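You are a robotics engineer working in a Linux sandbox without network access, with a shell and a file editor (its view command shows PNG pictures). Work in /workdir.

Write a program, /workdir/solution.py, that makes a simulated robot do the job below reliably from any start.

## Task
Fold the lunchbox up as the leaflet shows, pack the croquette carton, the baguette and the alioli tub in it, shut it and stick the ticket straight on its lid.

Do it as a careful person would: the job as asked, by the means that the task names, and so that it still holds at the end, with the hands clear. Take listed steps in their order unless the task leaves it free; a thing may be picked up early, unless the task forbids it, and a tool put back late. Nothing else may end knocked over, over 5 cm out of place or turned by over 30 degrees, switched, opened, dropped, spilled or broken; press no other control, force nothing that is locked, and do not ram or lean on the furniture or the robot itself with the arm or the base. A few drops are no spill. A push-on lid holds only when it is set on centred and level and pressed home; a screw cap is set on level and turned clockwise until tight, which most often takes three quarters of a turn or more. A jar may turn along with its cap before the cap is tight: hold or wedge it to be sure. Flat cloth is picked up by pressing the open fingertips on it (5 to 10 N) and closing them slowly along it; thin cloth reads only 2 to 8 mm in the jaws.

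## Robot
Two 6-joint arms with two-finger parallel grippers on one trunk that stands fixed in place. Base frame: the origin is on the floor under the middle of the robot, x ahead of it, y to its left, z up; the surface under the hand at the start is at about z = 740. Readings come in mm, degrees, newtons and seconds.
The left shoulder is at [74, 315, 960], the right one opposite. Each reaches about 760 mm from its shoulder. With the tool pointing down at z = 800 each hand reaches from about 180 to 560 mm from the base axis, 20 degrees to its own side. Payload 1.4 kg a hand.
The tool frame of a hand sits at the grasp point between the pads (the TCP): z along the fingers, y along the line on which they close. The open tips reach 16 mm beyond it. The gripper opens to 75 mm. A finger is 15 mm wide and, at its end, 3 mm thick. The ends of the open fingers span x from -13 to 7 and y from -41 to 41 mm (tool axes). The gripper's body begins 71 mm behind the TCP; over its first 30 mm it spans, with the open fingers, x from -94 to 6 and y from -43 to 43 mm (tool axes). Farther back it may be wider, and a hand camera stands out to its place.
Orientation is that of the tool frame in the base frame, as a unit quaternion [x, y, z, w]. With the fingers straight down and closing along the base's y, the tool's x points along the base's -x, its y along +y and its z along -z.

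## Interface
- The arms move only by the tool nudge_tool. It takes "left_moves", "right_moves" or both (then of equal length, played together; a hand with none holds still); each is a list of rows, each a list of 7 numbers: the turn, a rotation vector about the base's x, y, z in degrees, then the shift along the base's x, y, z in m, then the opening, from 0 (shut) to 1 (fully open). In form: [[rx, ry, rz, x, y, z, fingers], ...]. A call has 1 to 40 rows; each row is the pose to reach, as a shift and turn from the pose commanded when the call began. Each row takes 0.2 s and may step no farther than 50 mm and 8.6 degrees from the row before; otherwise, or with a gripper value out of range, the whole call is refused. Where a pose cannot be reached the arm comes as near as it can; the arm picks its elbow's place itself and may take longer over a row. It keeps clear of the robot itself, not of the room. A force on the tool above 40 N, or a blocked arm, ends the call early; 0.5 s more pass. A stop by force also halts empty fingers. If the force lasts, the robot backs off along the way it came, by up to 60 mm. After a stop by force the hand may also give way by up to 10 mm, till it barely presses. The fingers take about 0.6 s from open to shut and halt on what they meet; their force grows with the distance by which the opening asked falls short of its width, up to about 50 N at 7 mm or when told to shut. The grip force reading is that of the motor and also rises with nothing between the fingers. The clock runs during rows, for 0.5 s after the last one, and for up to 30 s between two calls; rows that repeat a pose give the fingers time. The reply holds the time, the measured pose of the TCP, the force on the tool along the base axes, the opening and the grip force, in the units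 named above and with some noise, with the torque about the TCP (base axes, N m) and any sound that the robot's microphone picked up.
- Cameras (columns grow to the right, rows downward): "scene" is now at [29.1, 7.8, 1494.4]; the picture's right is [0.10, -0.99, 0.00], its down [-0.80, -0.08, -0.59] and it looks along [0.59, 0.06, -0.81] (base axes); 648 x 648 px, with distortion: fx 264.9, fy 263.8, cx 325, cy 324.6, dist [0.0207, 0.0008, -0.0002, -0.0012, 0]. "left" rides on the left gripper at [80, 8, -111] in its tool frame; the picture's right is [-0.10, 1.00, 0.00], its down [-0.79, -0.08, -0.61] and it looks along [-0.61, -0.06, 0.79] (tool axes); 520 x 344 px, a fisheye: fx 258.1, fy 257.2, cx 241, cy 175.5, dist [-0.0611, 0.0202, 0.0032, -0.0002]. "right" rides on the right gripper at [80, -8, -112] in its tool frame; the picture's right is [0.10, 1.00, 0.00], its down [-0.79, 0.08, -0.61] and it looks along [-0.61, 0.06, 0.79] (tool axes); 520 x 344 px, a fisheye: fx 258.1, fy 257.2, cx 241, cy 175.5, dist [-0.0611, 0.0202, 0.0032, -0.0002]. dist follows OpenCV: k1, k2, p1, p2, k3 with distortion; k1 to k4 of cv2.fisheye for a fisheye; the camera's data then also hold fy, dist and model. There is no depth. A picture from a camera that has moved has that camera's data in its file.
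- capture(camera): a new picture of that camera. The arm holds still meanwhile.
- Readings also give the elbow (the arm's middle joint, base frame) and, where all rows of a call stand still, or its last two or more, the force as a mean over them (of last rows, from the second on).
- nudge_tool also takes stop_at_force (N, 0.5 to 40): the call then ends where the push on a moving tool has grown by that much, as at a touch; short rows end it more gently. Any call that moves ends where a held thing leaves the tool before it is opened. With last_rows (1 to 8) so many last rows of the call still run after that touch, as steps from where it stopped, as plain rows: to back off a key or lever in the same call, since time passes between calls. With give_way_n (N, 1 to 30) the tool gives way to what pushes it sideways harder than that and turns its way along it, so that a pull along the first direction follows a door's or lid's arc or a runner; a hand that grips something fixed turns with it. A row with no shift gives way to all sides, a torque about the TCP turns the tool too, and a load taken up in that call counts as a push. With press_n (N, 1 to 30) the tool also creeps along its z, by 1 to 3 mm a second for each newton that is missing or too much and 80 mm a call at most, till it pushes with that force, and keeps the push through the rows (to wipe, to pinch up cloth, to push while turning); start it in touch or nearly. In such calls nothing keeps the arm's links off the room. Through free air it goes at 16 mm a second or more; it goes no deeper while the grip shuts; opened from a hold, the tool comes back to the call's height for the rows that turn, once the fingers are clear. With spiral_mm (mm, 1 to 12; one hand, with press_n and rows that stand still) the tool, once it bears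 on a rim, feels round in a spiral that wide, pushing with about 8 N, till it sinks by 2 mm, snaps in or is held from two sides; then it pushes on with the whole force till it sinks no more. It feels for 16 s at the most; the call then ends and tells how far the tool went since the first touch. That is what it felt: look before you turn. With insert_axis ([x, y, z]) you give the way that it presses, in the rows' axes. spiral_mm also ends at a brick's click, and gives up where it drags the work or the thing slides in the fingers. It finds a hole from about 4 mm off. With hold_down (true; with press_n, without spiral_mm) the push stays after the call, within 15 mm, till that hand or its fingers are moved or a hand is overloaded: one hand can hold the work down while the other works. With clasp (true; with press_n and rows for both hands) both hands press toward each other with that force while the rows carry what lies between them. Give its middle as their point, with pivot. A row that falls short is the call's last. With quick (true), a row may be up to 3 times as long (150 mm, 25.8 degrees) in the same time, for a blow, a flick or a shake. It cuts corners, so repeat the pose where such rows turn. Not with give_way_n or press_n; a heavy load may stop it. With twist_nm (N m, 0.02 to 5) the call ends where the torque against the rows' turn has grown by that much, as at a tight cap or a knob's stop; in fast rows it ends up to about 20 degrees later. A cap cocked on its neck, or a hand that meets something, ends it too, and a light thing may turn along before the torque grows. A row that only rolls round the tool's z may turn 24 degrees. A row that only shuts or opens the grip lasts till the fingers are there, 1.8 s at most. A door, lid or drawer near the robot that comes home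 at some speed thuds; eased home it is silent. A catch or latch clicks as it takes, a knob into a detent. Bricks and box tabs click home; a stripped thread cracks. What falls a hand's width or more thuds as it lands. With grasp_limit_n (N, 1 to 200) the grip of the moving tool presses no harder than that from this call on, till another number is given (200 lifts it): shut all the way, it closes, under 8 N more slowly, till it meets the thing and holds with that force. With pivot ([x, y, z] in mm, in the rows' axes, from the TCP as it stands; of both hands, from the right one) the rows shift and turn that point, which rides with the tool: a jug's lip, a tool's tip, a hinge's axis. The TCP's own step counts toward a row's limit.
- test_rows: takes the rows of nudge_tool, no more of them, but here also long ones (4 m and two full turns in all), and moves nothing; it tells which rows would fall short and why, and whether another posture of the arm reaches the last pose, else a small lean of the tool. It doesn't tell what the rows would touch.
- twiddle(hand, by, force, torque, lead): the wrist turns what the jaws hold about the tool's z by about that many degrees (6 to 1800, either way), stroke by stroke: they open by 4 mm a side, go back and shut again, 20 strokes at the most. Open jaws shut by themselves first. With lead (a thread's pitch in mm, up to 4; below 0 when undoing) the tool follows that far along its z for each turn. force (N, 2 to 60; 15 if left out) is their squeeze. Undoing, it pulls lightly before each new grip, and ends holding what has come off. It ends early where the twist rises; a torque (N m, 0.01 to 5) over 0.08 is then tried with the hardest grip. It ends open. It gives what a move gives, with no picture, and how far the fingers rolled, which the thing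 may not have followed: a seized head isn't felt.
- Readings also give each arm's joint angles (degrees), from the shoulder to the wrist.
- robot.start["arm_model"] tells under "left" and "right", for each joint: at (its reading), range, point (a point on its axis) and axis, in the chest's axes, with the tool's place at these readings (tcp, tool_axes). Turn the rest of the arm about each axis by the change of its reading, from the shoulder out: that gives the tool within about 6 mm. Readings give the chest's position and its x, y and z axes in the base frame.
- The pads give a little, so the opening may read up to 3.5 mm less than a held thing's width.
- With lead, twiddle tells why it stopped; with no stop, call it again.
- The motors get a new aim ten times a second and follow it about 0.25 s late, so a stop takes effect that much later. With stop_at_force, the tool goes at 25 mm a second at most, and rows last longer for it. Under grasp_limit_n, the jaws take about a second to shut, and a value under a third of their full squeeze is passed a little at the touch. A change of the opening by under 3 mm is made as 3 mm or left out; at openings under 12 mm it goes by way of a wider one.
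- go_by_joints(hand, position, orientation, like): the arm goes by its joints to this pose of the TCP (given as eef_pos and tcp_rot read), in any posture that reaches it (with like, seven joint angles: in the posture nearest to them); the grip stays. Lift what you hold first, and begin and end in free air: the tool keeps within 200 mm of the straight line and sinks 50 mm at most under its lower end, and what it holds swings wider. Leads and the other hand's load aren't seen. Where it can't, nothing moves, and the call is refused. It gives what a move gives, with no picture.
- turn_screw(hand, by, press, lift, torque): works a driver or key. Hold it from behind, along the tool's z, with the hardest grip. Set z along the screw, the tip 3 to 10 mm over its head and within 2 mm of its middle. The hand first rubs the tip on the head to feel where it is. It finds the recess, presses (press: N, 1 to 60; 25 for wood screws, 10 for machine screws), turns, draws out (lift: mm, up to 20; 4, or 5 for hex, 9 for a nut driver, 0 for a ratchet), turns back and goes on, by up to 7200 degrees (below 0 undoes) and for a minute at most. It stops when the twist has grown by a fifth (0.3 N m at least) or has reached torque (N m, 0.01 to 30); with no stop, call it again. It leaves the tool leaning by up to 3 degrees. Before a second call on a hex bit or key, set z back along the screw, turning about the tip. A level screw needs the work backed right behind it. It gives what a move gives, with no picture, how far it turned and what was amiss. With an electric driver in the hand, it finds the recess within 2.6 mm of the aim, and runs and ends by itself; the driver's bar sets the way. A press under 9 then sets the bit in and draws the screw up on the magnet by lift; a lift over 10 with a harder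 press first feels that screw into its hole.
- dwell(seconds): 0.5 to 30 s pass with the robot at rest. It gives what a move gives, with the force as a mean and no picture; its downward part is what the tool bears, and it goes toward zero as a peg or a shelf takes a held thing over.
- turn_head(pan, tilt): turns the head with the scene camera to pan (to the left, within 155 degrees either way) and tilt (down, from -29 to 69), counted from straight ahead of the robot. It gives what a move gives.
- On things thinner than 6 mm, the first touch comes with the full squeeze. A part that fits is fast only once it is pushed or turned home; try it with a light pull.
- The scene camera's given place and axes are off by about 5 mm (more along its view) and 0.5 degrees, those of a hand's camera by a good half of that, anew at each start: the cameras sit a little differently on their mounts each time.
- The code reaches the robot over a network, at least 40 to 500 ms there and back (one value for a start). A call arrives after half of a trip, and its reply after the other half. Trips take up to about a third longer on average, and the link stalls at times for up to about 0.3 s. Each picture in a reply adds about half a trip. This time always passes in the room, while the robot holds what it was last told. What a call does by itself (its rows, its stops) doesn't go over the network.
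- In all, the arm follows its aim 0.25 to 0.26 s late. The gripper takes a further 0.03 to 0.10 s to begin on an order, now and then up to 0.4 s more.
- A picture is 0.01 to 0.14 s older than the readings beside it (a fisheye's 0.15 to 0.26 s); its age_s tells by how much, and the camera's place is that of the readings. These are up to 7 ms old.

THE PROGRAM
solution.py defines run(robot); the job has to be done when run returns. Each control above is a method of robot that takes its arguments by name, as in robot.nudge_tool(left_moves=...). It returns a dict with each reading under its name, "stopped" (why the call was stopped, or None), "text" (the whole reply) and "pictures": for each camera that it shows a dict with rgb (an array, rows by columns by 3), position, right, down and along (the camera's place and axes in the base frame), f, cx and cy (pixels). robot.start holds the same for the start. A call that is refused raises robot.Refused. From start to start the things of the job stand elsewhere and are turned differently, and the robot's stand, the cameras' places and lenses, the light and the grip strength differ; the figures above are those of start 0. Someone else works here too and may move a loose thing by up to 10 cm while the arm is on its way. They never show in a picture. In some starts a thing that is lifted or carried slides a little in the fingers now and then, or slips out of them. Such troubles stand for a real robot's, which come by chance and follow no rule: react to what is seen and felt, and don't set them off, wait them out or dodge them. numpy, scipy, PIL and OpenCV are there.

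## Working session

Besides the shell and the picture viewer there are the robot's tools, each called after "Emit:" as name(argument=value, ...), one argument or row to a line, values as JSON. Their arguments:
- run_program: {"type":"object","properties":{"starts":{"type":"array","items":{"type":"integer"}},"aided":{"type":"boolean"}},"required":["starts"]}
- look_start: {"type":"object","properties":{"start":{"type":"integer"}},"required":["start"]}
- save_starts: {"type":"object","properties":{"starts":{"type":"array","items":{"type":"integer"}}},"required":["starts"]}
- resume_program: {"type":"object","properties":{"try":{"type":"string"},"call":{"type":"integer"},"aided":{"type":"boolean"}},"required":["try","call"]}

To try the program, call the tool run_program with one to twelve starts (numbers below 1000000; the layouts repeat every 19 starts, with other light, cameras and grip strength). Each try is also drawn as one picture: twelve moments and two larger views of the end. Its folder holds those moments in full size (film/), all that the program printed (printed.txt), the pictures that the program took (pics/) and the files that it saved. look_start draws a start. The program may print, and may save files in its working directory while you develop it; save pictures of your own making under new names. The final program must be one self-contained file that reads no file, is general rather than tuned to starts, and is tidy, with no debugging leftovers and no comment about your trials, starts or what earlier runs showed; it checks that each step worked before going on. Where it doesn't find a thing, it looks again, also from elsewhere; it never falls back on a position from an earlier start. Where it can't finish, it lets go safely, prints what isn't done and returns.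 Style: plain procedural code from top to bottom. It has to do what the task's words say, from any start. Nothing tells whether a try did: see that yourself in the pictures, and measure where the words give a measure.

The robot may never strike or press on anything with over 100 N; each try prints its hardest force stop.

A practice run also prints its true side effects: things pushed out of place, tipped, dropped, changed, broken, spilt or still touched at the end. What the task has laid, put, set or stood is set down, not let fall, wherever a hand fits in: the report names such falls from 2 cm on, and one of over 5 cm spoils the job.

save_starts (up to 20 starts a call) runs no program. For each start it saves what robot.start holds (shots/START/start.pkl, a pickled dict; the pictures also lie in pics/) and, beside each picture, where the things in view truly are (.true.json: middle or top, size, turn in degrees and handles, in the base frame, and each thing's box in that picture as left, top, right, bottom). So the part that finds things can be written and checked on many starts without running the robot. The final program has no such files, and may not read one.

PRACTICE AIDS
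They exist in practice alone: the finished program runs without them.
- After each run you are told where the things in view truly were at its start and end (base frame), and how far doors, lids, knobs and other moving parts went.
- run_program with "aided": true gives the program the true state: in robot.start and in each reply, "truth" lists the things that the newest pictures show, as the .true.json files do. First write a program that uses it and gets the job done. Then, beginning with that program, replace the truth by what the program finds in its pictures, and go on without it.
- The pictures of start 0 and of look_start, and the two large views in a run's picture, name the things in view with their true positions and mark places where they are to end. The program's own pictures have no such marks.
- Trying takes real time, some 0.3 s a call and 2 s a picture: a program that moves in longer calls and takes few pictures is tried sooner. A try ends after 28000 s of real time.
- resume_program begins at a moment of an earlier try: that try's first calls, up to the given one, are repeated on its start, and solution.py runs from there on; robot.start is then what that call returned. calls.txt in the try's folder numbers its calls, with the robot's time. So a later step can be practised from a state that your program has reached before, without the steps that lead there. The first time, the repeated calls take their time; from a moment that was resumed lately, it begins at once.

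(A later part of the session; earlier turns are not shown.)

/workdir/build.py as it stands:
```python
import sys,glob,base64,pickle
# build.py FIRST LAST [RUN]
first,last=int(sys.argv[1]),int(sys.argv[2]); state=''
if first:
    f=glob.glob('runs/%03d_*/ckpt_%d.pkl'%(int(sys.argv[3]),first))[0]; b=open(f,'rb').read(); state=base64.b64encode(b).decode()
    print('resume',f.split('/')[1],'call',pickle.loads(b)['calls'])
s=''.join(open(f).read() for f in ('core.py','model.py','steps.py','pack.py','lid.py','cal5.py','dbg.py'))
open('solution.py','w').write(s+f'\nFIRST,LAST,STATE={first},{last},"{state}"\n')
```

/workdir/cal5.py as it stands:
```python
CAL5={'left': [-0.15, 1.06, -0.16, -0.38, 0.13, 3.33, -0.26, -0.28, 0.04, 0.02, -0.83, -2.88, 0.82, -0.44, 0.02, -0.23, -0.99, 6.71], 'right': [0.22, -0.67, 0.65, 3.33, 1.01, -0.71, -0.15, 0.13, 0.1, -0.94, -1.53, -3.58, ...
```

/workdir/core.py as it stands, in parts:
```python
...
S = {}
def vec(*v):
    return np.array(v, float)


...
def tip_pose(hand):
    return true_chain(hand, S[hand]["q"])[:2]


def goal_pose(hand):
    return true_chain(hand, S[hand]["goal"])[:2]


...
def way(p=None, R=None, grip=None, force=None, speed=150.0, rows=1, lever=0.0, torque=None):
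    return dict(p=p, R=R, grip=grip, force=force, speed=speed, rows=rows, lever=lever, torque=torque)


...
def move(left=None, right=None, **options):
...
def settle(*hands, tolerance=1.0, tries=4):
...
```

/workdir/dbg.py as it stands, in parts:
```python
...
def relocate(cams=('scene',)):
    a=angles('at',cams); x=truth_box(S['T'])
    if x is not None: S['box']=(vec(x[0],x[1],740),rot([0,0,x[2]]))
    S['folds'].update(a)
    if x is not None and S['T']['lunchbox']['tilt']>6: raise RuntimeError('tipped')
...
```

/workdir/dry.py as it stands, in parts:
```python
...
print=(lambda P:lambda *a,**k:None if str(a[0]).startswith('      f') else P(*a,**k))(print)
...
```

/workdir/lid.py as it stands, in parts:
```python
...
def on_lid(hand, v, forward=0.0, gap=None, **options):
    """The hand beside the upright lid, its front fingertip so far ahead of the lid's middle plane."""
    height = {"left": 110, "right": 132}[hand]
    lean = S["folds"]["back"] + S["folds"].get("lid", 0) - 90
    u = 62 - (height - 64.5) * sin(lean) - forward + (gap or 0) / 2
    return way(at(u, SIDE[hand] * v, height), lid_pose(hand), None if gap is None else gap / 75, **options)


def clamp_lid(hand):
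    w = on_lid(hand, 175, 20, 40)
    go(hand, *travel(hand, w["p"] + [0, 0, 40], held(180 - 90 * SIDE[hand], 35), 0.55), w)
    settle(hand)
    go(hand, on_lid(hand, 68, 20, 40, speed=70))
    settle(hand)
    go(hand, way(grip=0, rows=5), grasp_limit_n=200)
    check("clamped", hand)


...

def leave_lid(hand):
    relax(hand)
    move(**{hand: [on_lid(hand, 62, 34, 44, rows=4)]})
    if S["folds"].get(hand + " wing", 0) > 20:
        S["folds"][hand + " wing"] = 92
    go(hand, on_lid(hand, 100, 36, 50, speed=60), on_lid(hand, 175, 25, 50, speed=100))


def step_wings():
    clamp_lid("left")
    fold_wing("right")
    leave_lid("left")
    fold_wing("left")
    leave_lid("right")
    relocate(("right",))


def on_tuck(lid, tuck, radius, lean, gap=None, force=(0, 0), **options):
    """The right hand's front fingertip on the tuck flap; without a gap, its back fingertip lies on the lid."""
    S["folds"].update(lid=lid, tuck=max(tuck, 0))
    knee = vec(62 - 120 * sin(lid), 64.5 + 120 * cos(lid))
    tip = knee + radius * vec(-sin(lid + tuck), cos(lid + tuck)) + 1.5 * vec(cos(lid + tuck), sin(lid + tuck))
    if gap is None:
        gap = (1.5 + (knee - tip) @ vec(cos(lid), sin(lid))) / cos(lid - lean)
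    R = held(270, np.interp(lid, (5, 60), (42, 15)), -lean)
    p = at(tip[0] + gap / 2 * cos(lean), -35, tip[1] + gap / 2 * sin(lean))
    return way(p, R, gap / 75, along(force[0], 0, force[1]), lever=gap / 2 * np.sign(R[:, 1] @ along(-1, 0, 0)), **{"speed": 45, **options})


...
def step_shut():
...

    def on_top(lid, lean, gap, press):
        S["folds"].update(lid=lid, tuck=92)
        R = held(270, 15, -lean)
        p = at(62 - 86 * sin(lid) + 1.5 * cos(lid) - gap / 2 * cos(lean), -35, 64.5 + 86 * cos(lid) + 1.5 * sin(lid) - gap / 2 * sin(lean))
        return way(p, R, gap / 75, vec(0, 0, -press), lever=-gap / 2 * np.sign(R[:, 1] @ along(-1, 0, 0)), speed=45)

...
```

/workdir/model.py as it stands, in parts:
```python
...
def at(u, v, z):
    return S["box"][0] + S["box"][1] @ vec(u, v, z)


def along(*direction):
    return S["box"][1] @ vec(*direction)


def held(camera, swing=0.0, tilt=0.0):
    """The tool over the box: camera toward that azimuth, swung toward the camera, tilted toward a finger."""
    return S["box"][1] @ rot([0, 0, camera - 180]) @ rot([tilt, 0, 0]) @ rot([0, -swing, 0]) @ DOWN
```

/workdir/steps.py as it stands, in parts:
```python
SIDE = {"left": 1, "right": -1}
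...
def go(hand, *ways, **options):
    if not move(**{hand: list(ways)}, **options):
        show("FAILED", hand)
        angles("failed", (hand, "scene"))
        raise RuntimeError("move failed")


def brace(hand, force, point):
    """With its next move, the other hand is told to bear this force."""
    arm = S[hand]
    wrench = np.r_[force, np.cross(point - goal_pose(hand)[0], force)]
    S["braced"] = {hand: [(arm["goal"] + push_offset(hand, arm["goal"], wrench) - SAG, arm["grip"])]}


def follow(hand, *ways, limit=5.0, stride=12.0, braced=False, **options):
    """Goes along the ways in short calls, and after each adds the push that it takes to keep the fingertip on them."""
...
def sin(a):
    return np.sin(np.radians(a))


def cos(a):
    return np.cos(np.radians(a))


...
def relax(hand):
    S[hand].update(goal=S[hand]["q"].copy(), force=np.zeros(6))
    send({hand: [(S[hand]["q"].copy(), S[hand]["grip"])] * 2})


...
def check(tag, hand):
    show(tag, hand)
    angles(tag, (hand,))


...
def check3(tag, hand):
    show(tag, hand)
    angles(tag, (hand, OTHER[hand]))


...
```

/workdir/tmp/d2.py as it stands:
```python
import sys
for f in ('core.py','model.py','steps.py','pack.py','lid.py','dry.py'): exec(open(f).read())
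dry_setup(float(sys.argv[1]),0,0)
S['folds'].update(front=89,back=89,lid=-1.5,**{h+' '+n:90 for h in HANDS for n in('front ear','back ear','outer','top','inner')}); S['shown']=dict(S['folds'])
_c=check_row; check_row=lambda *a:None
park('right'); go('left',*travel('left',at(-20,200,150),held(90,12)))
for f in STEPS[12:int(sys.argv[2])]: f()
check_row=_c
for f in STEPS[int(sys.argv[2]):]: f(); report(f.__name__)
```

View /workdir/tmp/a.png

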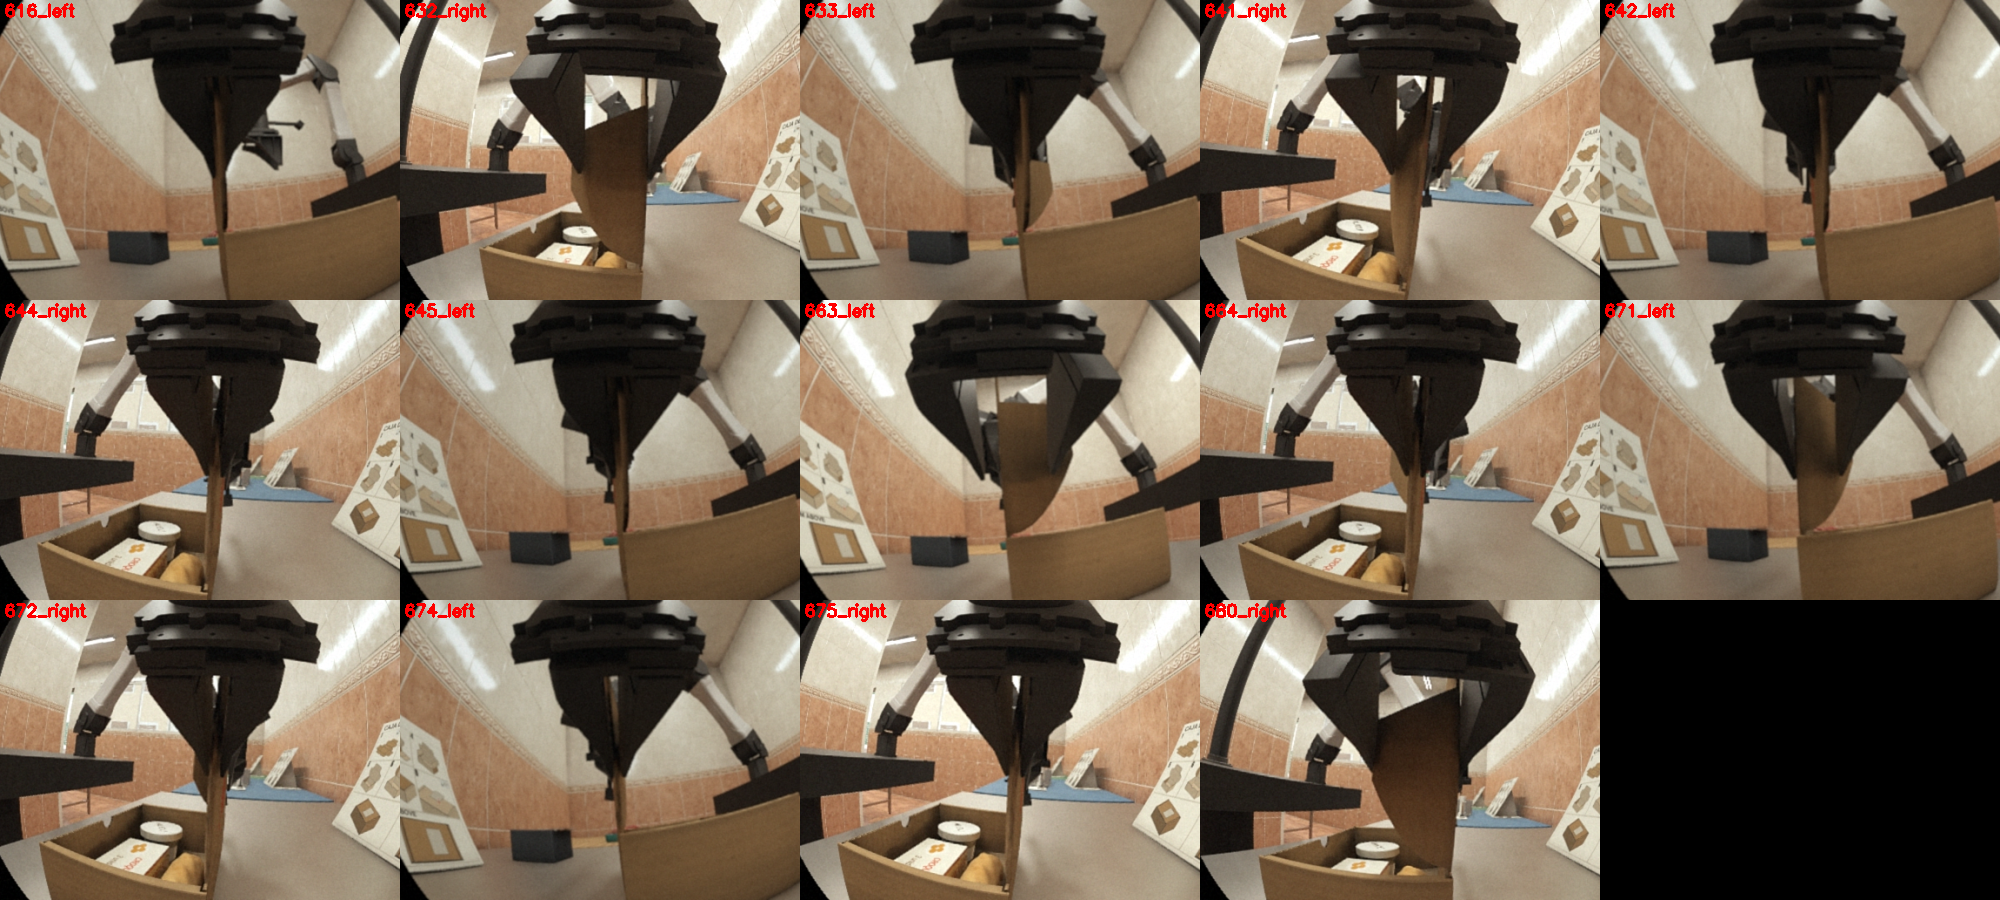

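```bash
cd /workdir && python3 - <<'E'
s=open('lid.py').read()
s=s.replace("on_lid(hand, 68, 20, 40, speed=70)","on_lid(hand, 79, 20, 40, speed=70)")
a=s.index("def leave_lid"); b=s.index("def step_wings")
s=s[:a]+'''def leave_lid(hand):
    relax(hand)
    v = SIDE[hand] * ((tip_pose(hand)[0] - S["box"][0]) @ along(0, 1, 0))
    move(**{hand: [on_lid(hand, v, 18, 30, rows=2), on_lid(hand, v, 64, 75, rows=4)]})
    if S["folds"].get(hand + " wing", 0) > 20:
        S["folds"][hand + " wing"] = 92
    check("opened", hand)
    go(hand, on_lid(hand, 110, 64, 75, speed=60), on_lid(hand, 175, 50, 75, speed=100))


'''+s[b:]
open('lid.py','w').write(s)
E
python3 tmp/d2.py 394 12; python3 build.py 12 14 57
```

```text
== step_wings t=82 l:[  -6   17   82   -1   16 -110]..[ 16  49 116  66  73 -54] r:[ -7  -5  74  25  34 -90]..[ 17  38 110  69  88 -12]
     left lid 0 finger [ 64.  79. 110.]
     left left wing 0 finger [ 64.  79. 110.]
     right lid 0 finger [ 57. -62. 132.]
     right tuck 0 finger [ 57. -63. 132.]
     right right wing 0 finger [  77. -122.  132.]
== step_tuck t=103 r:[  0  28  59  47  38 -89]..[ 25  39  91  73  53 -58]
     left lid 0 finger [ 60.  58. 110.]
     left tuck 4 finger [ 60.  58. 110.]
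     left left wing 1 finger [ 60.  58. 110.]
     right lid 1 finger [ 51. -35. 177.]
     right tuck 0 finger [ 87. -35. 214.]
== step_shut t=144 l:[  -6    5   94   -5   16 -110]..[ 12  43 117  62  52 -52] r:[ 24   8  86   5  54 -58]..[ 52  28 125  50 102 -43]
     left lid 5 finger [ 60.  58. 110.]
     left tuck 4 finger [ 61.  58. 110.]
     left left wing 6 finger [ 60.  58. 110.]
     right lid 0 finger [ 18. -35. 161.]
     right tuck 1 finger [ 18. -35. 161.]
resume 057_start5 call 544
```

Emit:
resume_program(
  try="057_start5",
  call=544,
  aided=true,
)

```text
start 5: the program ran to its end; ended at 763 s after 143 calls; force stops 0; side effects: none; picture: runs/058_start5/film.png
truly, at the start (base frame, mm): lunchbox middle [352.0, 15.0, 741.0], turned -94.0 degrees; croquette carton middle [649.0, 225.0, 756.0], turned -86.0 degrees; lunchbox inside top [356.0, 14.0, 743.0], turned -94.0 degrees; baguette middle [661.0, 354.0, 755.0], turned 151.0 degrees; alioli tub middle [465.0, 390.0, 762.0], turned 42.0 degrees; ticket middle [598.0, -298.0, 815.0], turned -98.0 degrees; lunchbox left inner wall middle [365.0, 218.0, 741.0], turned to 0.0 degrees (shut 90.0, open 0.0); lunchbox right front ear middle [252.0, -107.0, 741.0], turned to -0.0 degrees (shut 90.0, open 0.0); lunchbox left wall top middle [363.0, 184.0, 741.0], turned to 0.0 degrees (shut 90.0, open 0.0); lunchbox left outer wall middle [361.0, 149.0, 741.0], turned to 0.0 degrees (shut 90.0, open 0.0); lunchbox front wall middle [260.0, 21.0, 741.0], turned to 0.0 degrees (shut 90.0, open 0.0); lunchbox right outer wall middle [343.0, -120.0, 741.0], turned to 0.0 degrees (shut 90.0, open 0.0); lunchbox right wall top middle [341.0, -155.0, 741.0], turned to 0.0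 degrees (shut 90.0, open 0.0); lunchbox left back ear middle [452.0, 136.0, 741.0], turned to 0.0 degrees (shut 90.0, open 0.0); lunchbox left front ear middle [269.0, 148.0, 741.0], turned to -0.0 degrees (shut 90.0, open 0.0); lunchbox right inner wall middle [339.0, -189.0, 741.0], turned to 0.0 degrees (shut 90.0, open 0.0)
truly, at the end (base frame, mm): lunchbox middle [312.0, -22.0, 741.0], turned -141.0 degrees; croquette carton middle [282.0, -24.0, 759.0], turned -139.0 degrees; lunchbox inside top [315.0, -25.0, 743.0], turned -141.0 degrees; baguette middle [323.0, -58.0, 758.0], turned 43.0 degrees; alioli tub middle [352.0, 28.0, 765.0], turned -108.0 degrees; ticket middle [598.0, -298.0, 815.0], turned -98.0 degrees; lunchbox lid middle [330.0, -44.0, 855.0], turned to 31.9 degrees (shut 90.0, open 0.0); lunchbox tuck flap middle [298.0, -4.0, 926.0], turned to 9.4 degrees (shut 90.0, open 0.0); lunchbox right lid wing middle [250.0, -83.0, 843.0], turned to 103.1 degrees (shut 90.0, open 0.0); lunchbox back wall middle [350.0, -70.0, 773.0], turned to 91.0 degrees (shut 90.0, open 0.0); lunchbox left lid wing middle [385.0, 26.0, 843.0], turned to 103.3 degrees (shut 90.0, open 0.0); lunchbox right wall top middle [234.0, -85.0, 805.0], turned to 89.9 degrees (shut 90.0, open 0.0); lunchbox right back ear middle [255.0, -111.0, 771.0], turned to 89.6 degrees (shut 90.0, open 0.0); lunchbox right inner wall middle [237.0, -82.0, 774.0], turned to 89.4 degrees (shut 90.0, open 0.0); lunchbox right outer wall middle [232.0, -87.0, 773.0], turned to 89.6 degrees (shut 90.0, open 0.0); lunchbox left wall top middle [391.0, 40.0, 805.0], turned to 87.0 degrees (shut 90.0, open 0.0)
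truly, parts that move: lunchbox left inner wall turns from 90 (shut) to 0 (open) degrees: 0 at the start, 0 to 92.4 on the way, 92.4 at the end; lunchbox right front ear turns from 90 (shut) to 0 (open) degrees: -0 at the start, -0 to -0 on the way, -0 at the end; lunchbox left wall top turns from 90 (shut) to 0 (open) degrees: 0 at the start, 0 to 87 on the way, 87 at the end; lunchbox left outer wall turns from 90 (shut) to 0 (open) degrees: 0 at the start, 0 to 89.6 on the way, 89.6 at the end; lunchbox front wall turns from 90 (shut) to 0 (open) degrees: 0 at the start, 0 to 89.5 on the way, 89.5 at the end; lunchbox right outer wall turns from 90 (shut) to 0 (open) degrees: 0 at the start, 0 to 89.6 on the way, 89.6 at the end; lunchbox right wall top turns from 90 (shut) to 0 (open) degrees: 0 at the start, 0 to 90 on the way, 89.9 at the end; lunchbox left back ear turns from 90 (shut) to 0 (open) degrees: 0 at the start, 0 to 0 on the way, 0 at the end
5.  15.] gap 41.1
  ## creased #639 [394.2  -1.3  -1.1]  back=91 front=90 LI=92 LO=90 LT=87 LW=172 lid=3 RI=89 RT=90 RW=103 tuck=22
===== 14 step_shut call 639
  ## at #640 [394.2  -1.3  -1.1]  back=91 front=90 LI=92 LO=90 LT=87 LW=172 lid=3 RT=90 RW=103 tuck=22
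opened t=726 l tip [ 36.3  59.4 108.7] err [ 0.8  0.1 -1.3] rot 0.7 F [ 4.  1. -2.] M [-1.  3. -3.] gap 74.7
  ## opened #643 [365.8  -5.3 -18.8]  back=91 LI=92 LO=90 LT=87 LW=119 lid=8 RI=89 RT=90 RW=103 tuck=9
alone t=731 r tip [ 30.4 -45.3 145.1] err [-22.5 -14.  -30.4] rot 7.8 F [1. 0. 2.] M [1. 0. 2.] gap 41.7
  ## alone #647 [365.6  -5.3 -18.8]  back=91 front=90 LT=87 LW=103 lid=8 RI=89 RO=90 RT=90 RW=103 tuck=9
lid 15 t=736 r tip [ 19.2 -36.1 158.9] err [ 0.7 -1.1 -1.9] rot 0.6 F [2. 0. 1.] M [4. 8. 3.] gap 38.7
  ## lid 15 #653 [349.3  -1.4 -22.4]  back=91 front=90 LI=92 LT=87 LW=103 lid=8 RI=89 RO=90 RT=90 RW=103 tuck=9
lid 30 t=740 r tip [  0.3 -33.1 146.8] err [3.8 1.9 3.2] rot 0.8 F [ 2. -0.  1.] M [15. 11.  2.] gap 38.7
  ## lid 30 #658 [349.6  -1.4 -22.5]  back=91 front=90 LI=92 LT=87 LW=103 lid=19 RI=89 RO=90 RT=90 RW=103 tuck=12
lid 45 t=743 r tip [-15.4 -32.9 125.2] err [4.1 2.1 3.5] rot 0.8 F [2. 1. 3.] M [13. 13.  5.] gap 41.4
  ## lid 45 #663 [343.3  -0.4 -25.3]  back=91 front=90 LT=87 LW=103 lid=33 RI=89 RO=90 RT=90 RW=103 tuck=10
lid 58 t=746 r tip [-25.2 -29.7 103.2] err [2.2 5.3 3. ] rot 1.3 F [ 2. -0.  5.] M [3. 2. 6.] gap 44.1
  ## lid 58 #668 [341.3  -0.1 -26. ]  back=91 front=90 LT=87 LW=103 lid=54 RI=89 RO=90 RT=90 RW=103 tuck=9
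lid 70 t=749 r tip [-17.2 -30.2  96.1] err [12.3  4.8 16.6] rot 3.7 F [-1. -2. 13.] M [ 3. 26.  5.] gap 49.2
  ## lid 70 #672 [340.9  -0.1 -26.2]  back=91 front=90 LT=87 LW=103 lid=58 RI=89 RO=90 RT=90 RW=103 tuck=9
down t=755 r tip [-35.4 -21.   84.9] err [20.7 14.  26.9] rot 6.0 F [ 1. -4. 25.] M [-13.  59.  13.] gap 65.1
  ## down #679 [323.7  14.2 -36.1]  back=91 LT=87 LW=105 lid=59 RBE=90 RI=89 RO=90 RT=90 RW=103 tuck=9
pressed t=756 r tip [-35.1 -21.3  84.5] err [20.9 13.7 26.5] rot 5.9 F [-0. -5. 26.] M [-7. 61. 23.] gap 65.1
  ## pressed #682 [323.7  14.2 -36.1]  back=91 LT=87 LW=105 lid=59 RBE=90 RI=89 RO=90 RT=90 RW=103 tuck=9
shut t=759 r tip [ -10.9 -129.6  187.9] err [ 9.1  0.4 -2.1] rot 2.4 F [-0. -1. -2.] M [ 3. -2. -2.] gap 66.0
  ## shut #686 [312.2 -22.1 -51. ]  back=91 LT=87 LW=103 lid=32 RBE=90 RI=89 RO=90 RT=90 RW=103 tuck=9
  ## at #687 [312.2 -22.1 -51. ]  back=91 LT=87 LW=103 lid=32 RBE=90 RI=89 RO=90 RT=90 RW=103 tuck=9
```

```bash
cd /workdir; head -28 runs/058_start5/printed.txt | cut -c1-200; python3 tmp/sheet.py 58 srl 8 28 5
```

```text
===== 12 step_wings call 544
  ## at #545 [394.6  -0.5   1.4]  back=89 front=89 LI=92 LO=90 LT=87 lid=-1 RT=90
clamped t=644 l tip [ 63.6  78.6 110.7] err [-0.  -0.4  0.7] rot 0.4 F [-1. -1. -0.] M [13.  3.  3.] gap 2.1
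  ## clamped #556 [394.6  -0.8   1.4]  back=89 front=89 LI=92 LO=90 LT=87 RT=90
half t=663 r tip [ 52.6 -97.7 136.3] err [-2.4  4.5  4.3] rot 1.4 F [-1. -3. -0.] M [-8. -9.  5.] gap 44.1
  ## half #573 [392.9   0.4  -0.6]  back=90 LI=92 LO=90 LT=87 LW=4 RI=89 RO=90 RT=90 RW=81
swept t=669 r tip [ 59.2 -65.2 132.1] err [ 3.1 -1.8  0.1] rot 1.8 F [-1. -2.  0.] M [-3.  1.  5.] gap 28.2
  ## swept #581 [396.7  -2.    2. ]  LI=92 LO=90 LT=87 RI=89 RO=90 RT=90 RW=147
clamped t=671 r tip [ 59.9 -61.5 131.4] err [-0.5 -3.5 -0.6] rot 0.6 F [-5. -4.  1.] M [-10.   1.  42.] gap 5.7
  ## clamped #584 [396.8   1.8   0.5]  back=90 LI=92 LO=90 LT=87 LW=1 RI=89 RT=90 RW=172
opened t=674 l tip [ 37.2  79.4 109.6] err [ 0.1 -1.  -0.4] rot 0.6 F [ 4.  0. -1.] M [-4.  4. -7.] gap 74.7
  ## opened #587 [397.7   4.   -0.2]  LI=92 LO=90 LT=87 LW=1 RI=89 RO=90 RT=90 RW=172
half t=690 l tip [ 54.5  99.5 112.4] err [ 0.3 -2.7  2.4] rot 1.5 F [ 1.  2. -2.] M [ 1. -2. -5.] gap 44.4
  ## half #603 [397.3   5.    0.2]  LI=92 LO=90 LT=87 LW=87 RI=89 RO=90 RT=90 RW=172
swept t=697 l tip [ 57.1  62.3 110.2] err [ 1.8 -1.1  0.2] rot 0.3 F [0. 2. 0.] M [ 3.  3. -1.] gap 27.6
  ## swept #611 [398.8   6.4  -1.2]  back=90 LI=92 LO=90 LT=87 LW=147 RI=89 RT=90 RW=172
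clamped t=699 l tip [ 60.8  60.9 109.9] err [ 1.2  2.9 -0.1] rot 1.0 F [-5.  4.  3.] M [ 28.  -8. -58.] gap 6.9
  ## clamped #614 [395.7   3.6   0.8]  back=90 LI=92 LO=90 LT=87 LW=172 RI=89 RT=90 RW=172
opened t=702 r tip [ 37.  -61.2 129.4] err [-0.8  0.1 -2.6] rot 0.1 F [ 4. -0. -1.] M [1. 1. 1.] gap 75.0
  ## opened #617 [398.4  -0.6   3.1]  back=90 LI=92 LO=90 LT=87 LW=172 RI=89 RO=90 RT=90 RW=104
  ## at #619 [398.6  -1.1   3. ]  back=90 LI=92 LO=90 LT=87 LW=172 RO=90 RT=90 RW=104
===== 13 step_tuck call 619
  ## at #620 [398.6  -1.1   3. ]  back=90 LI=92 LO=90 LT=87 LW=172 RO=90 RT=90 RW=104
half t=719 r tip [ 59.9 -34.5 204.7] err [11.3  0.5  9.4] rot 3.6 F [ 6. -2. 10.] M [-9. 13.  7.] gap 41.1
  ## half #634 [394.6  -0.3  -0.3]  back=91 front=90 LI=92 LO=90 LT=87 LW=172 lid=3 RI=89 RT=90 RW=104 tuck=20
creased t=723 r tip [ 65.2 -34.7 188.2] err [19.1  0.3 12.8] rot 4.5 F [ 7. -2. 16.] M [-13.  55.  15.] gap 41.1
  ## creased #639 [394.2  -1.3  -1.1]  back=91 front=90 LI=92 LO=90 LT=87 LW=172 lid=3 RI=89 RT=90 RW=103 tuck=22
===== 14 step_shut call 639
44 pics
```

View /workdir/tmp/a.png

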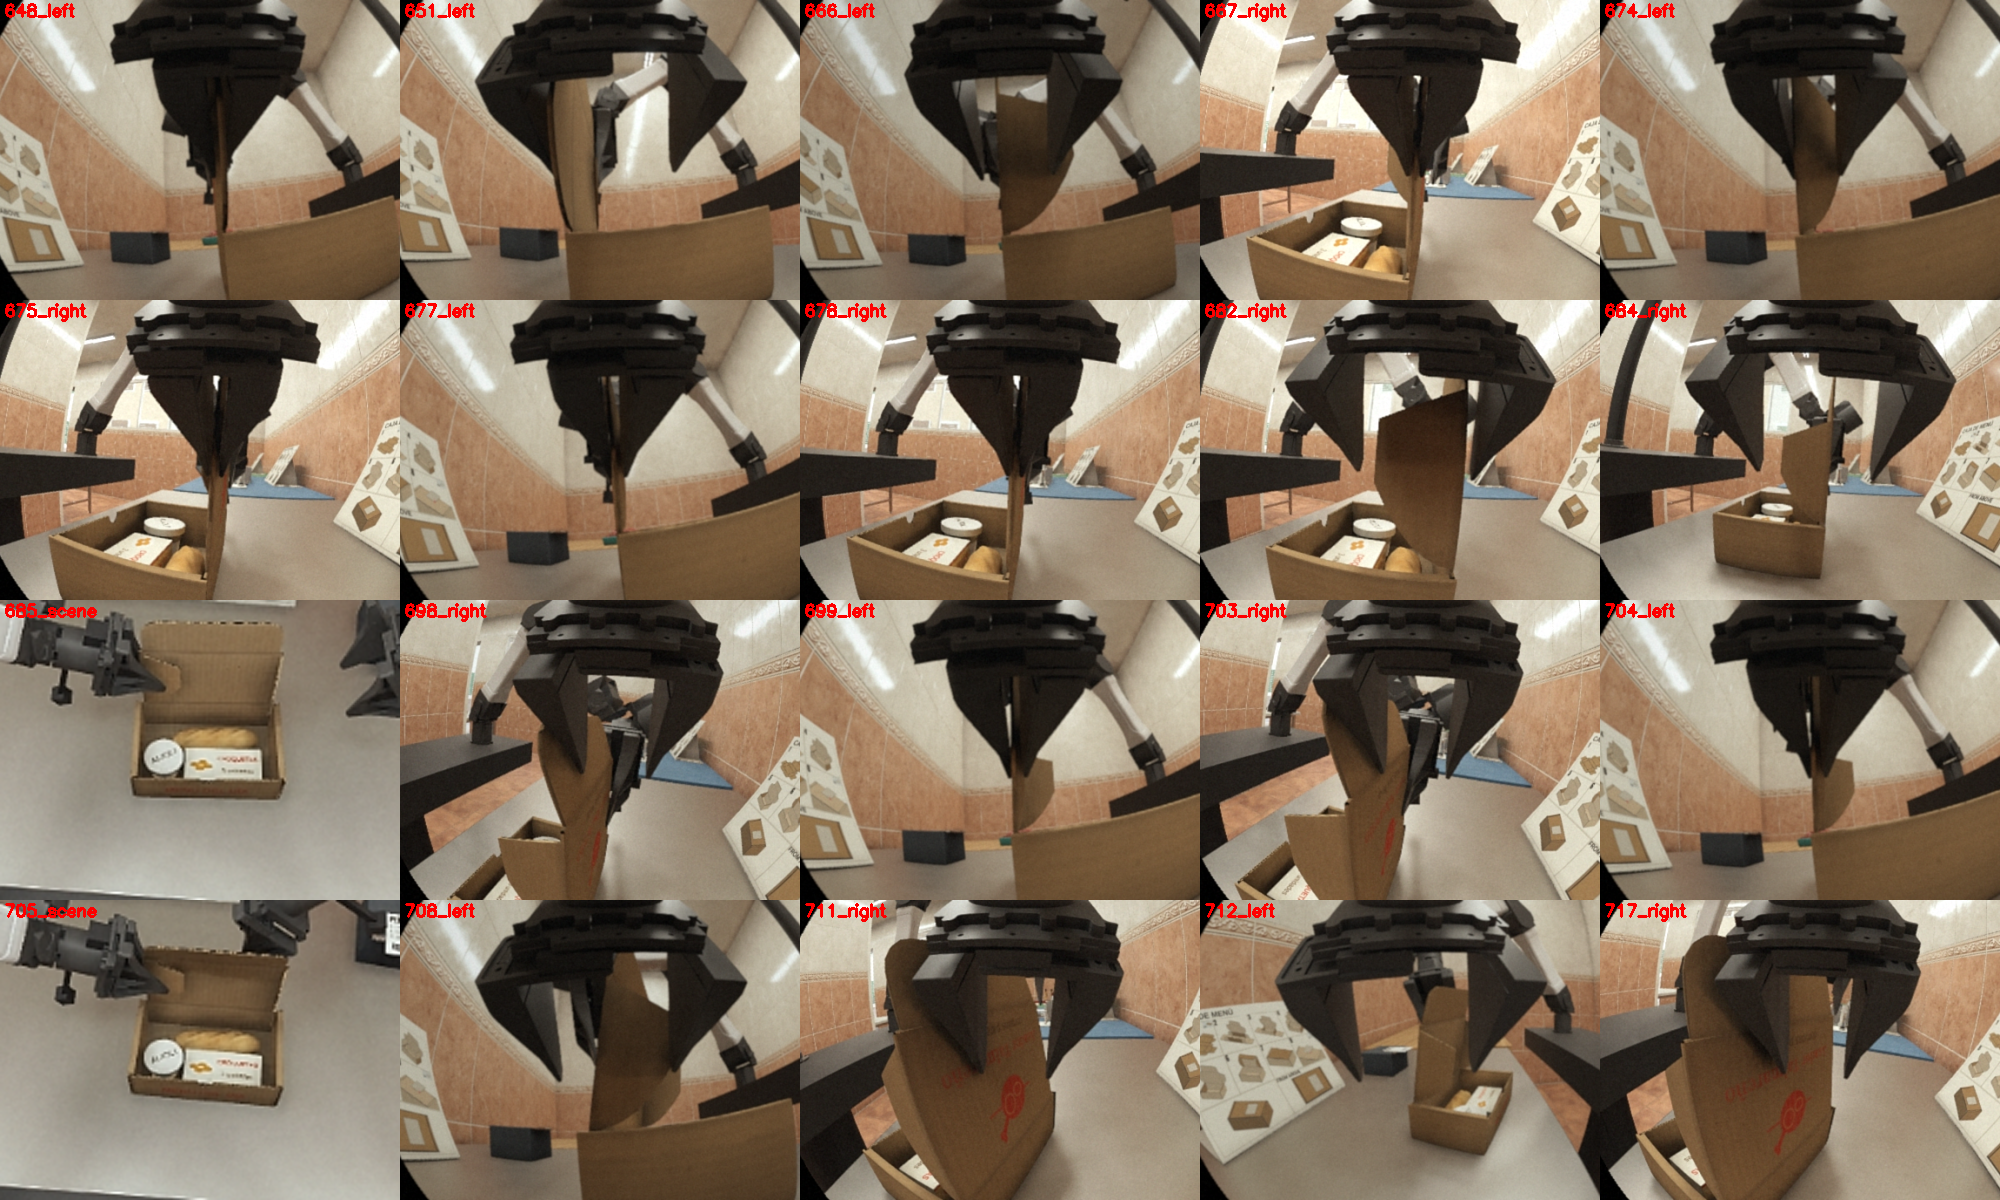

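```bash
cd /workdir && python3 - <<'E'
s=open('lid.py').read()
a=s.index("def on_tuck"); b=s.index("    def on_top")
s=s[:a]+'''def held_lid(hand, v):
    """Where the crease under the tuck flap is, and how the lid leans, by the jaws that hold the lid."""
    p, R = tip_pose(hand)
    p, normal = (p - S["box"][0]) @ S["box"][1], R[:, 1] @ S["box"][1]
    return vec(p[0] + 1.5 - (normal[1] * (v - p[1]) + normal[2] * (184.5 - p[2])) / normal[0], 184.5), np.degrees(np.arctan(normal[2] / normal[0]))


def on_tuck(lid, tuck, radius, push, gap=None, knee=None, v=-5, lean=None, **options):
    """The right hand's front fingertip on the tuck flap; without a gap, its back fingertip lies on the lid."""
    S["folds"].update(lid=lid, tuck=max(tuck, 0))
    knee = vec(62 - 120 * sin(lid), 64.5 + 120 * cos(lid)) if knee is None else knee
    normal = vec(cos(lid + tuck), sin(lid + tuck))
    tip = knee + radius * vec(-sin(lid + tuck), cos(lid + tuck)) + 1.5 * normal
    lean = max(0, lid + tuck / 2 - 90) if lean is None else lean
    if gap is None:
        gap = min(74, (1.5 + (knee - tip) @ vec(cos(lid), sin(lid))) / cos(lid - lean))
    R = held(270, np.interp(lid, (10, 60), (42, 15)), -lean)
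    p = at(tip[0] + gap / 2 * cos(lean), v, tip[1] + gap / 2 * sin(lean))
    return way(p, R, gap / 75, -push * along(normal[0], 0, normal[1]), lever=gap / 2 * np.sign(R[:, 1] @ along(-1, 0, 0)), **{"speed": 45, **options})


def step_tuck():
    def on(tuck, radius, push, gap):
        knee, lid = held_lid("left", 5)
        return on_tuck(lid, tuck, radius, push, gap, knee, 5, 0)

    w = on(0, 40, 0, 0)
    p = w["p"] + along(22, 0, 0)
    go("right", way(at(70, -190, 210), held(270, 45), 0), way(p + along(0, -100, 10), w["R"]), way(p, speed=80))
    settle("right")
    for tuck in (0, 10, 20, 32, 44, 56, 68, 80, 92, 104):
        follow("right", on(tuck, 40, 0.5 + min(0.1 * tuck, 2.2 + 0.03 * tuck), np.interp(tuck, (45, 85), (0, 54))), braced=True, stride=30)
        if tuck in (20, 44, 68, 92, 104):
            print("knee", *held_lid("left", 5))
            check3("tuck %d" % tuck, "right")
    brace("left", np.zeros(3), w["p"])
    go("right", on(80, 40, 2, 54), on(55, 40, 0, 54), on(30, 45, 0, 54))
    go("right", way(goal_pose("right")[0] + along(10, -20, 20)))
    S["folds"]["tuck"] = 56
    leave_lid("left")
    go("left", way(at(0, 230, 170), held(110, 40)))
    relocate(("left",))


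def step_shut():
    lid, tuck = S["folds"]["back"] + S["folds"].get("lid", 0) - 90, S["folds"]["tuck"]
    go("right", on_tuck(lid, tuck - 22, 40, 0, 56))
    settle("right")
    for lid, tuck, push, gap in ((lid, tuck, 0.3, 56), (15, 66, 1.2, 60), (30, 72, 2, None), (42, 78, 2.5, None), (48, 92, 2, None), (53, 108, 1.5, None), (62, 112, 1.5, None), (69, 112, 1.5, None)):
        follow("right", on_tuck(lid, tuck, 38, push, gap), limit=3)
        check3("lid %d %d" % (lid, tuck), "right")

'''+s[b:]
s=s.replace("- gap / 2 * cos(lean), -35,","- gap / 2 * cos(lean), -5,")
open('lid.py','w').write(s)
E
python3 tmp/d2.py 394 13; python3 build.py 13 14 58
```

```text
knee [ 61.5 184.5] -5.355499322375929e-05
knee [ 61.5 184.5] -5.355499322375929e-05
knee [ 61.5 184.5] -5.355499322375929e-05
knee [ 61.5 184.5] -5.355499322375929e-05
knee [ 61.5 184.5] -5.355499322375929e-05
== step_tuck t=111 r:[  0  28  53  45  38 -89]..[ 30  41  91  73  55 -52] l:[  -6    5   94   -6   16 -110]..[ 12  43 118  62  52 -52]
     left lid 1 finger [ 60.  58. 110.]
     left tuck 4 finger [ 60.  58. 110.]
     left left wing 0 finger [ 60.  58. 110.]
     right tuck 0 finger [ 56.   5. 224.]
== step_shut t=157 r:[ 24   8  57   1  53 -57]..[ 56  37 123  64 109 -40]
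     right lid 3 finger [-14.  -5. 162.]
     right tuck 0 finger [ 62.  -5. 208.]
resume 058_start5 call 619
```

Emit:
resume_program(
  try="058_start5",
  call=619,
  aided=true,
)

```text
start 5: the program crashed; ended at 777 s after 90 calls; force stops 0; side effects: menu box flap is still touched; picture: runs/059_start5/film.png
truly, at the start (base frame, mm): lunchbox middle [352.0, 15.0, 741.0], turned -94.0 degrees; croquette carton middle [649.0, 225.0, 756.0], turned -86.0 degrees; lunchbox inside top [356.0, 14.0, 743.0], turned -94.0 degrees; baguette middle [661.0, 354.0, 755.0], turned 151.0 degrees; alioli tub middle [465.0, 390.0, 762.0], turned 42.0 degrees; ticket middle [598.0, -298.0, 815.0], turned -98.0 degrees; lunchbox left inner wall middle [365.0, 218.0, 741.0], turned to 0.0 degrees (shut 90.0, open 0.0); lunchbox right front ear middle [252.0, -107.0, 741.0], turned to -0.0 degrees (shut 90.0, open 0.0); lunchbox left wall top middle [363.0, 184.0, 741.0], turned to 0.0 degrees (shut 90.0, open 0.0); lunchbox left outer wall middle [361.0, 149.0, 741.0], turned to 0.0 degrees (shut 90.0, open 0.0); lunchbox front wall middle [260.0, 21.0, 741.0], turned to 0.0 degrees (shut 90.0, open 0.0); lunchbox right outer wall middle [343.0, -120.0, 741.0], turned to 0.0 degrees (shut 90.0, open 0.0); lunchbox right wall top middle [341.0, -155.0, 741.0], turned to 0.0 degrees (shut 90.0, open 0.0); lunchbox left back ear middle [452.0, 136.0, 741.0], turned to 0.0 degrees (shut 90.0, open 0.0); lunchbox left front ear middle [269.0, 148.0, 741.0], turned to -0.0 degrees (shut 90.0, open 0.0); lunchbox right inner wall middle [339.0, -189.0, 741.0], turned to 0.0 degrees (shut 90.0, open 0.0)
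truly, at the end (base frame, mm): lunchbox middle [431.0, -32.0, 741.0], turned -86.0 degrees; croquette carton middle [405.0, -55.0, 759.0], turned -86.0 degrees; lunchbox inside top [435.0, -31.0, 743.0], turned -86.0 degrees; baguette middle [456.0, -41.0, 758.0], turned 98.0 degrees; alioli tub middle [402.0, 30.0, 765.0], turned -54.0 degrees; ticket middle [598.0, -298.0, 815.0], turned -98.0 degrees; lunchbox tuck flap middle [390.0, -35.0, 902.0], turned to 43.3 degrees (shut 90.0, open 0.0); lunchbox right lid wing middle [443.0, -118.0, 838.0], turned to 103.0 degrees (shut 90.0, open 0.0); lunchbox right wall top middle [438.0, -132.0, 805.0], turned to 89.8 degrees (shut 90.0, open 0.0); lunchbox lid middle [455.0, -30.0, 851.0], turned to 38.5 degrees (shut 90.0, open 0.0); lunchbox right inner wall middle [438.0, -128.0, 774.0], turned to 89.6 degrees (shut 90.0, open 0.0); lunchbox right outer wall middle [439.0, -135.0, 773.0], turned to 89.6 degrees (shut 90.0, open 0.0); lunchbox front wall middle [369.0, -36.0, 773.0], turned to 89.5 degrees (shut 90.0, open 0.0); lunchbox left lid wing middle [430.0, 55.0, 838.0], turned to 103.1 degrees (shut 90.0, open 0.0); lunchbox back wall middle [492.0, -27.0, 773.0], turned to 90.0 degrees (shut 90.0, open 0.0); lunchbox left wall top middle [424.0, 68.0, 805.0], turned to 86.9 degrees (shut 90.0, open 0.0)
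truly, parts that move: lunchbox left inner wall turns from 90 (shut) to 0 (open) degrees: 0 at the start, 0 to 92.4 on the way, 92.4 at the end; lunchbox right front ear turns from 90 (shut) to 0 (open) degrees: -0 at the start, -0 to 89.5 on the way, 89.5 at the end; lunchbox left wall top turns from 90 (shut) to 0 (open) degrees: 0 at the start, 0 to 87 on the way, 86.9 at the end; lunchbox left outer wall turns from 90 (shut) to 0 (open) degrees: 0 at the start, 0 to 89.6 on the way, 89.6 at the end; lunchbox front wall turns from 90 (shut) to 0 (open) degrees: 0 at the start, 0 to 89.5 on the way, 89.5 at the end; lunchbox right outer wall turns from 90 (shut) to 0 (open) degrees: 0 at the start, 0 to 89.6 on the way, 89.6 at the end; lunchbox right wall top turns from 90 (shut) to 0 (open) degrees: 0 at the start, 0 to 90 on the way, 89.8 at the end; lunchbox left back ear turns from 90 (shut) to 0 (open) degrees: 0 at the start, 0 to 0 on the way, 0 at the end
 1.] gap 51.9
  ## lid 42 78 #681 [399.3  -4.3   4.1]  back=91 front=90 LT=87 LW=103 lid=49 RFE=90 RI=89 RT=90 RW=103 tuck=66
lid 48 92 t=758 r tip [-23.1  -5.9 118.5] err [ 2.3 -0.9 -0.1] rot 0.1 F [ 0. -0.  2.] M [-1. 12.  5.] gap 55.2
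  ## lid 48 92 #685 [413.2  -2.2   5.4]  front=90 LT=87 LW=103 lid=57 RFE=90 RI=89 RO=90 RT=90 RW=103 tuck=63
lid 53 108 t=761 r tip [-17.9   0.6 117.8] err [7.2 5.6 9.6] rot 2.0 F [-1. -1.  3.] M [-7. 10.  6.] gap 47.4
  ## lid 53 108 #689 [426.    1.9   4.6]  front=90 LT=87 LW=103 lid=58 RFE=90 RI=89 RO=90 RT=90 RW=103 tuck=67
lid 62 112 t=764 r tip [-18.1   2.6 104.6] err [11.5  7.6 10.9] rot 2.6 F [-2. -2.  8.] M [-6.  1.  0.] gap 44.4
  ## lid 62 112 #693 [426.2   2.    4.9]  front=90 LT=87 LW=103 lid=59 RFE=90 RI=89 RO=90 RT=90 RW=103 tuck=90
lid 69 112 t=765 r tip [-16.9   3.4 100. ] err [15.6  8.4 17.6] rot 4.3 F [-1.  0. 11.] M [ -8. -11.  -5.] gap 45.0
  ## lid 69 112 #696 [426.2   2.    4.9]  front=90 LT=87 LW=103 lid=59 RFE=90 RI=89 RO=90 RT=90 RW=103 tuck=99
down t=772 r tip [-34.   -0.1  89.1] err [22.   4.9 31.1] rot 8.4 F [-5. -2. 23.] M [ -23. -143.  -26.] gap 69.3
  ## down #703 [426.    1.9   4.6]  front=90 LT=87 LW=105 lid=60 RFE=90 RI=89 RO=90 RT=90 RW=103 tuck=64
pressed t=774 r tip [-32.1  -0.2  89.3] err [23.9  4.8 31.3] rot 8.6 F [-9. -3. 26.] M [ -34. -145.  -11.] gap 69.3
  ## pressed #706 [426.    1.9   4.6]  front=90 LT=87 LW=106 lid=61 RFE=90 RI=89 RO=90 RT=90 RW=103 tuck=64
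   >> 777.1 stopped in row 12 (right hand): the held thing left the tool; the commanded pose is now the measured one
FAILED t=777 r tip [-27.1 -96.9 163.1] err [0. 0. 0.] rot 0.0 F [-1.  0. -2.] M [-1. -4. -1.] gap 65.7
  ## failed #709 [431.1 -31.8   4.3]  back=90 front=90 LT=87 LW=103 lid=38 RI=90 RO=90 RT=90 RW=103 tuck=43
Traceback (most recent call last):
  File "solution.py", line 1112, in run
    STEPS[i]()
    ~~~~~~~~^^
  File "solution.py", line 1053, in step_shut
    go("right", way(rows=3), way(goal_pose("right")[0] + [0, 0, 25], speed=40), way(at(-20, -130, 190), held(250, 25)))
    ~~^^^^^^^^^^^^^^^^^^^^^^^^^^^^^^^^^^^^^^^^^^^^^^^^^^^^^^^^^^^^^^^^^^^^^^^^^^^^^^^^^^^^^^^^^^^^^^^^^^^^^^^^^^^^^^^^^
  File "solution.py", line 307, in go
    raise RuntimeError("move failed")
RuntimeError: move failed
```

```bash
cd /workdir && head -32 runs/059_start5/printed.txt | cut -c1-170; python3 tmp/sheet.py 59 r 0 20 5
```

```text
===== 13 step_tuck call 619
  ## at #620 [398.6  -1.1   3. ]  back=90 LI=92 LO=90 LT=87 LW=172 RO=90 RT=90 RW=104
knee [ 59.8 184.5] 0.4435849933738365
tuck 20 t=715 r tip [ 50.6   3.6 221.7] err [ 3.4 -1.4 -0.8] rot 0.4 F [10. -0.  3.] M [-10.  -0.   6.] gap 0.0
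  ## tuck 20 #630 [398.7  -2.3   3.2]  back=90 front=90 LI=92 LO=90 LT=87 LW=172 lid=1 RI=89 RT=90 RW=104 tuck=16
knee [ 59.9 184.5] 0.5410625808146181
tuck 44 t=718 r tip [ 41.5   4.4 216.3] err [ 8.6 -0.6  2.2] rot 1.9 F [ 7. -1.  5.] M [ -2. -13.  -3.] gap 0.0
  ## tuck 44 #634 [398.7  -2.3   3.2]  back=90 front=90 LI=92 LO=90 LT=87 LW=172 lid=1 RI=89 RT=90 RW=104 tuck=28
knee [ 58.8 184.5] 0.09989860364538589
tuck 68 t=720 r tip [ 13.5   6.4 192. ] err [-23.7   1.4  -8.6] rot 5.3 F [ 0. -2.  5.] M [-1. -3. -3.] gap 31.5
  ## tuck 68 #638 [395.7  -2.5   2.1]  back=90 front=90 LI=92 LO=90 LT=87 LW=172 lid=1 RI=89 RT=90 RW=104 tuck=85
knee [ 55.2 184.5] 0.4453583040185862
tuck 92 t=722 r tip [ 46.5  -5.7 161.4] err [ -1.6 -10.7 -23.2] rot 3.8 F [-0.  1.  2.] M [1. 4. 2.] gap 54.6
  ## tuck 92 #642 [397.3  -5.    3.9] tilt 1 back=90 front=90 LI=92 LO=90 LT=87 LW=172 lid=-1 RBE=90 RT=90 RW=103 tuck=46
knee [ 55.2 184.5] 0.2971380256700272
tuck 104 t=724 r tip [ 57.2  -1.9 170.9] err [14.1 -6.9 -5.1] rot 2.9 F [ 1.  0. -1.] M [-2.  1. -1.] gap 54.6
  ## tuck 104 #645 [397.7  -4.    3.8] tilt 1 back=90 front=90 LI=92 LO=90 LT=87 LW=172 lid=-1 RBE=90 RT=90 RW=103 tuck=39
opened t=730 l tip [ 35.6  57.5 109.5] err [ 0.3  0.6 -0.5] rot 0.7 F [ 3.  0. -1.] M [ 0.  4. -3.] gap 75.0
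  ## opened #650 [398.4  -4.    3.7]  back=90 front=90 LI=92 LO=90 LT=87 LW=104 RI=89 RT=90 RW=103 tuck=33
  ## at #653 [398.4  -4.    3.7]  back=90 LI=92 LO=90 LT=87 LW=104 RBE=90 RI=89 RT=90 RW=103 tuck=33
===== 14 step_shut call 653
  ## at #654 [398.4  -4.    3.7]  back=90 LI=92 LO=90 LT=87 LW=104 RBE=90 RT=90 RW=103 tuck=33
lid 0 33 t=740 r tip [ 68.8  -5.9 213.9] err [-1.7 -0.9 -3.3] rot 1.1 F [4. 1. 1.] M [-6. -3. -4.] gap 54.3
  ## lid 0 33 #662 [398.4  -4.    3.7]  back=90 LI=92 LO=90 LT=87 LW=104 lid=3 RBE=90 RT=90 RW=103 tuck=37
lid 15 66 t=746 r tip [ 23.8  -4.  189.8] err [0.1 1.  2. ] rot 0.8 F [2. 0. 2.] M [ 3.  9. -1.] gap 60.3
  ## lid 15 66 #669 [398.3  -4.    3.8]  back=91 front=90 LT=87 LW=103 lid=18 RI=89 RO=90 RT=90 RW=103 tuck=58
lid 30 72 t=752 r tip [-13.4  -5.3 160.3] err [ 0.6 -0.3 -1.7] rot 0.5 F [1. 1. 4.] M [-1. 14.  0.] gap 42.6
  ## lid 30 72 #676 [399.3  -4.    3.8]  back=91 front=90 LT=87 LW=103 lid=35 RFE=90 RI=89 RO=90 RT=90 RW=103 tuck=67
lid 42 78 t=756 r tip [-28.3  -7.1 131.5] err [-2.1 -2.1 -4.5] rot 1.0 F [-4. -2.  4.] M [-1. 11.  1.] gap 51.9
  ## lid 42 78 #681 [399.3  -4.3   4.1]  back=91 front=90 LT=87 LW=103 lid=49 RFE=90 RI=89 RT=90 RW=103 tuck=66
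lid 48 92 t=758 r tip [-23.1  -5.9 118.5] err [ 2.3 -0.9 -0.1] rot 0.1 F [ 0. -0.  2.] M [-1. 12.  5.] gap 55.2
  ## lid 48 92 #685 [413.2  -2.2   5.4]  front=90 LT=87 LW=103 lid=57 RFE=90 RI=89 RO=90 RT=90 RW=103 tuck=63
17 pics
```

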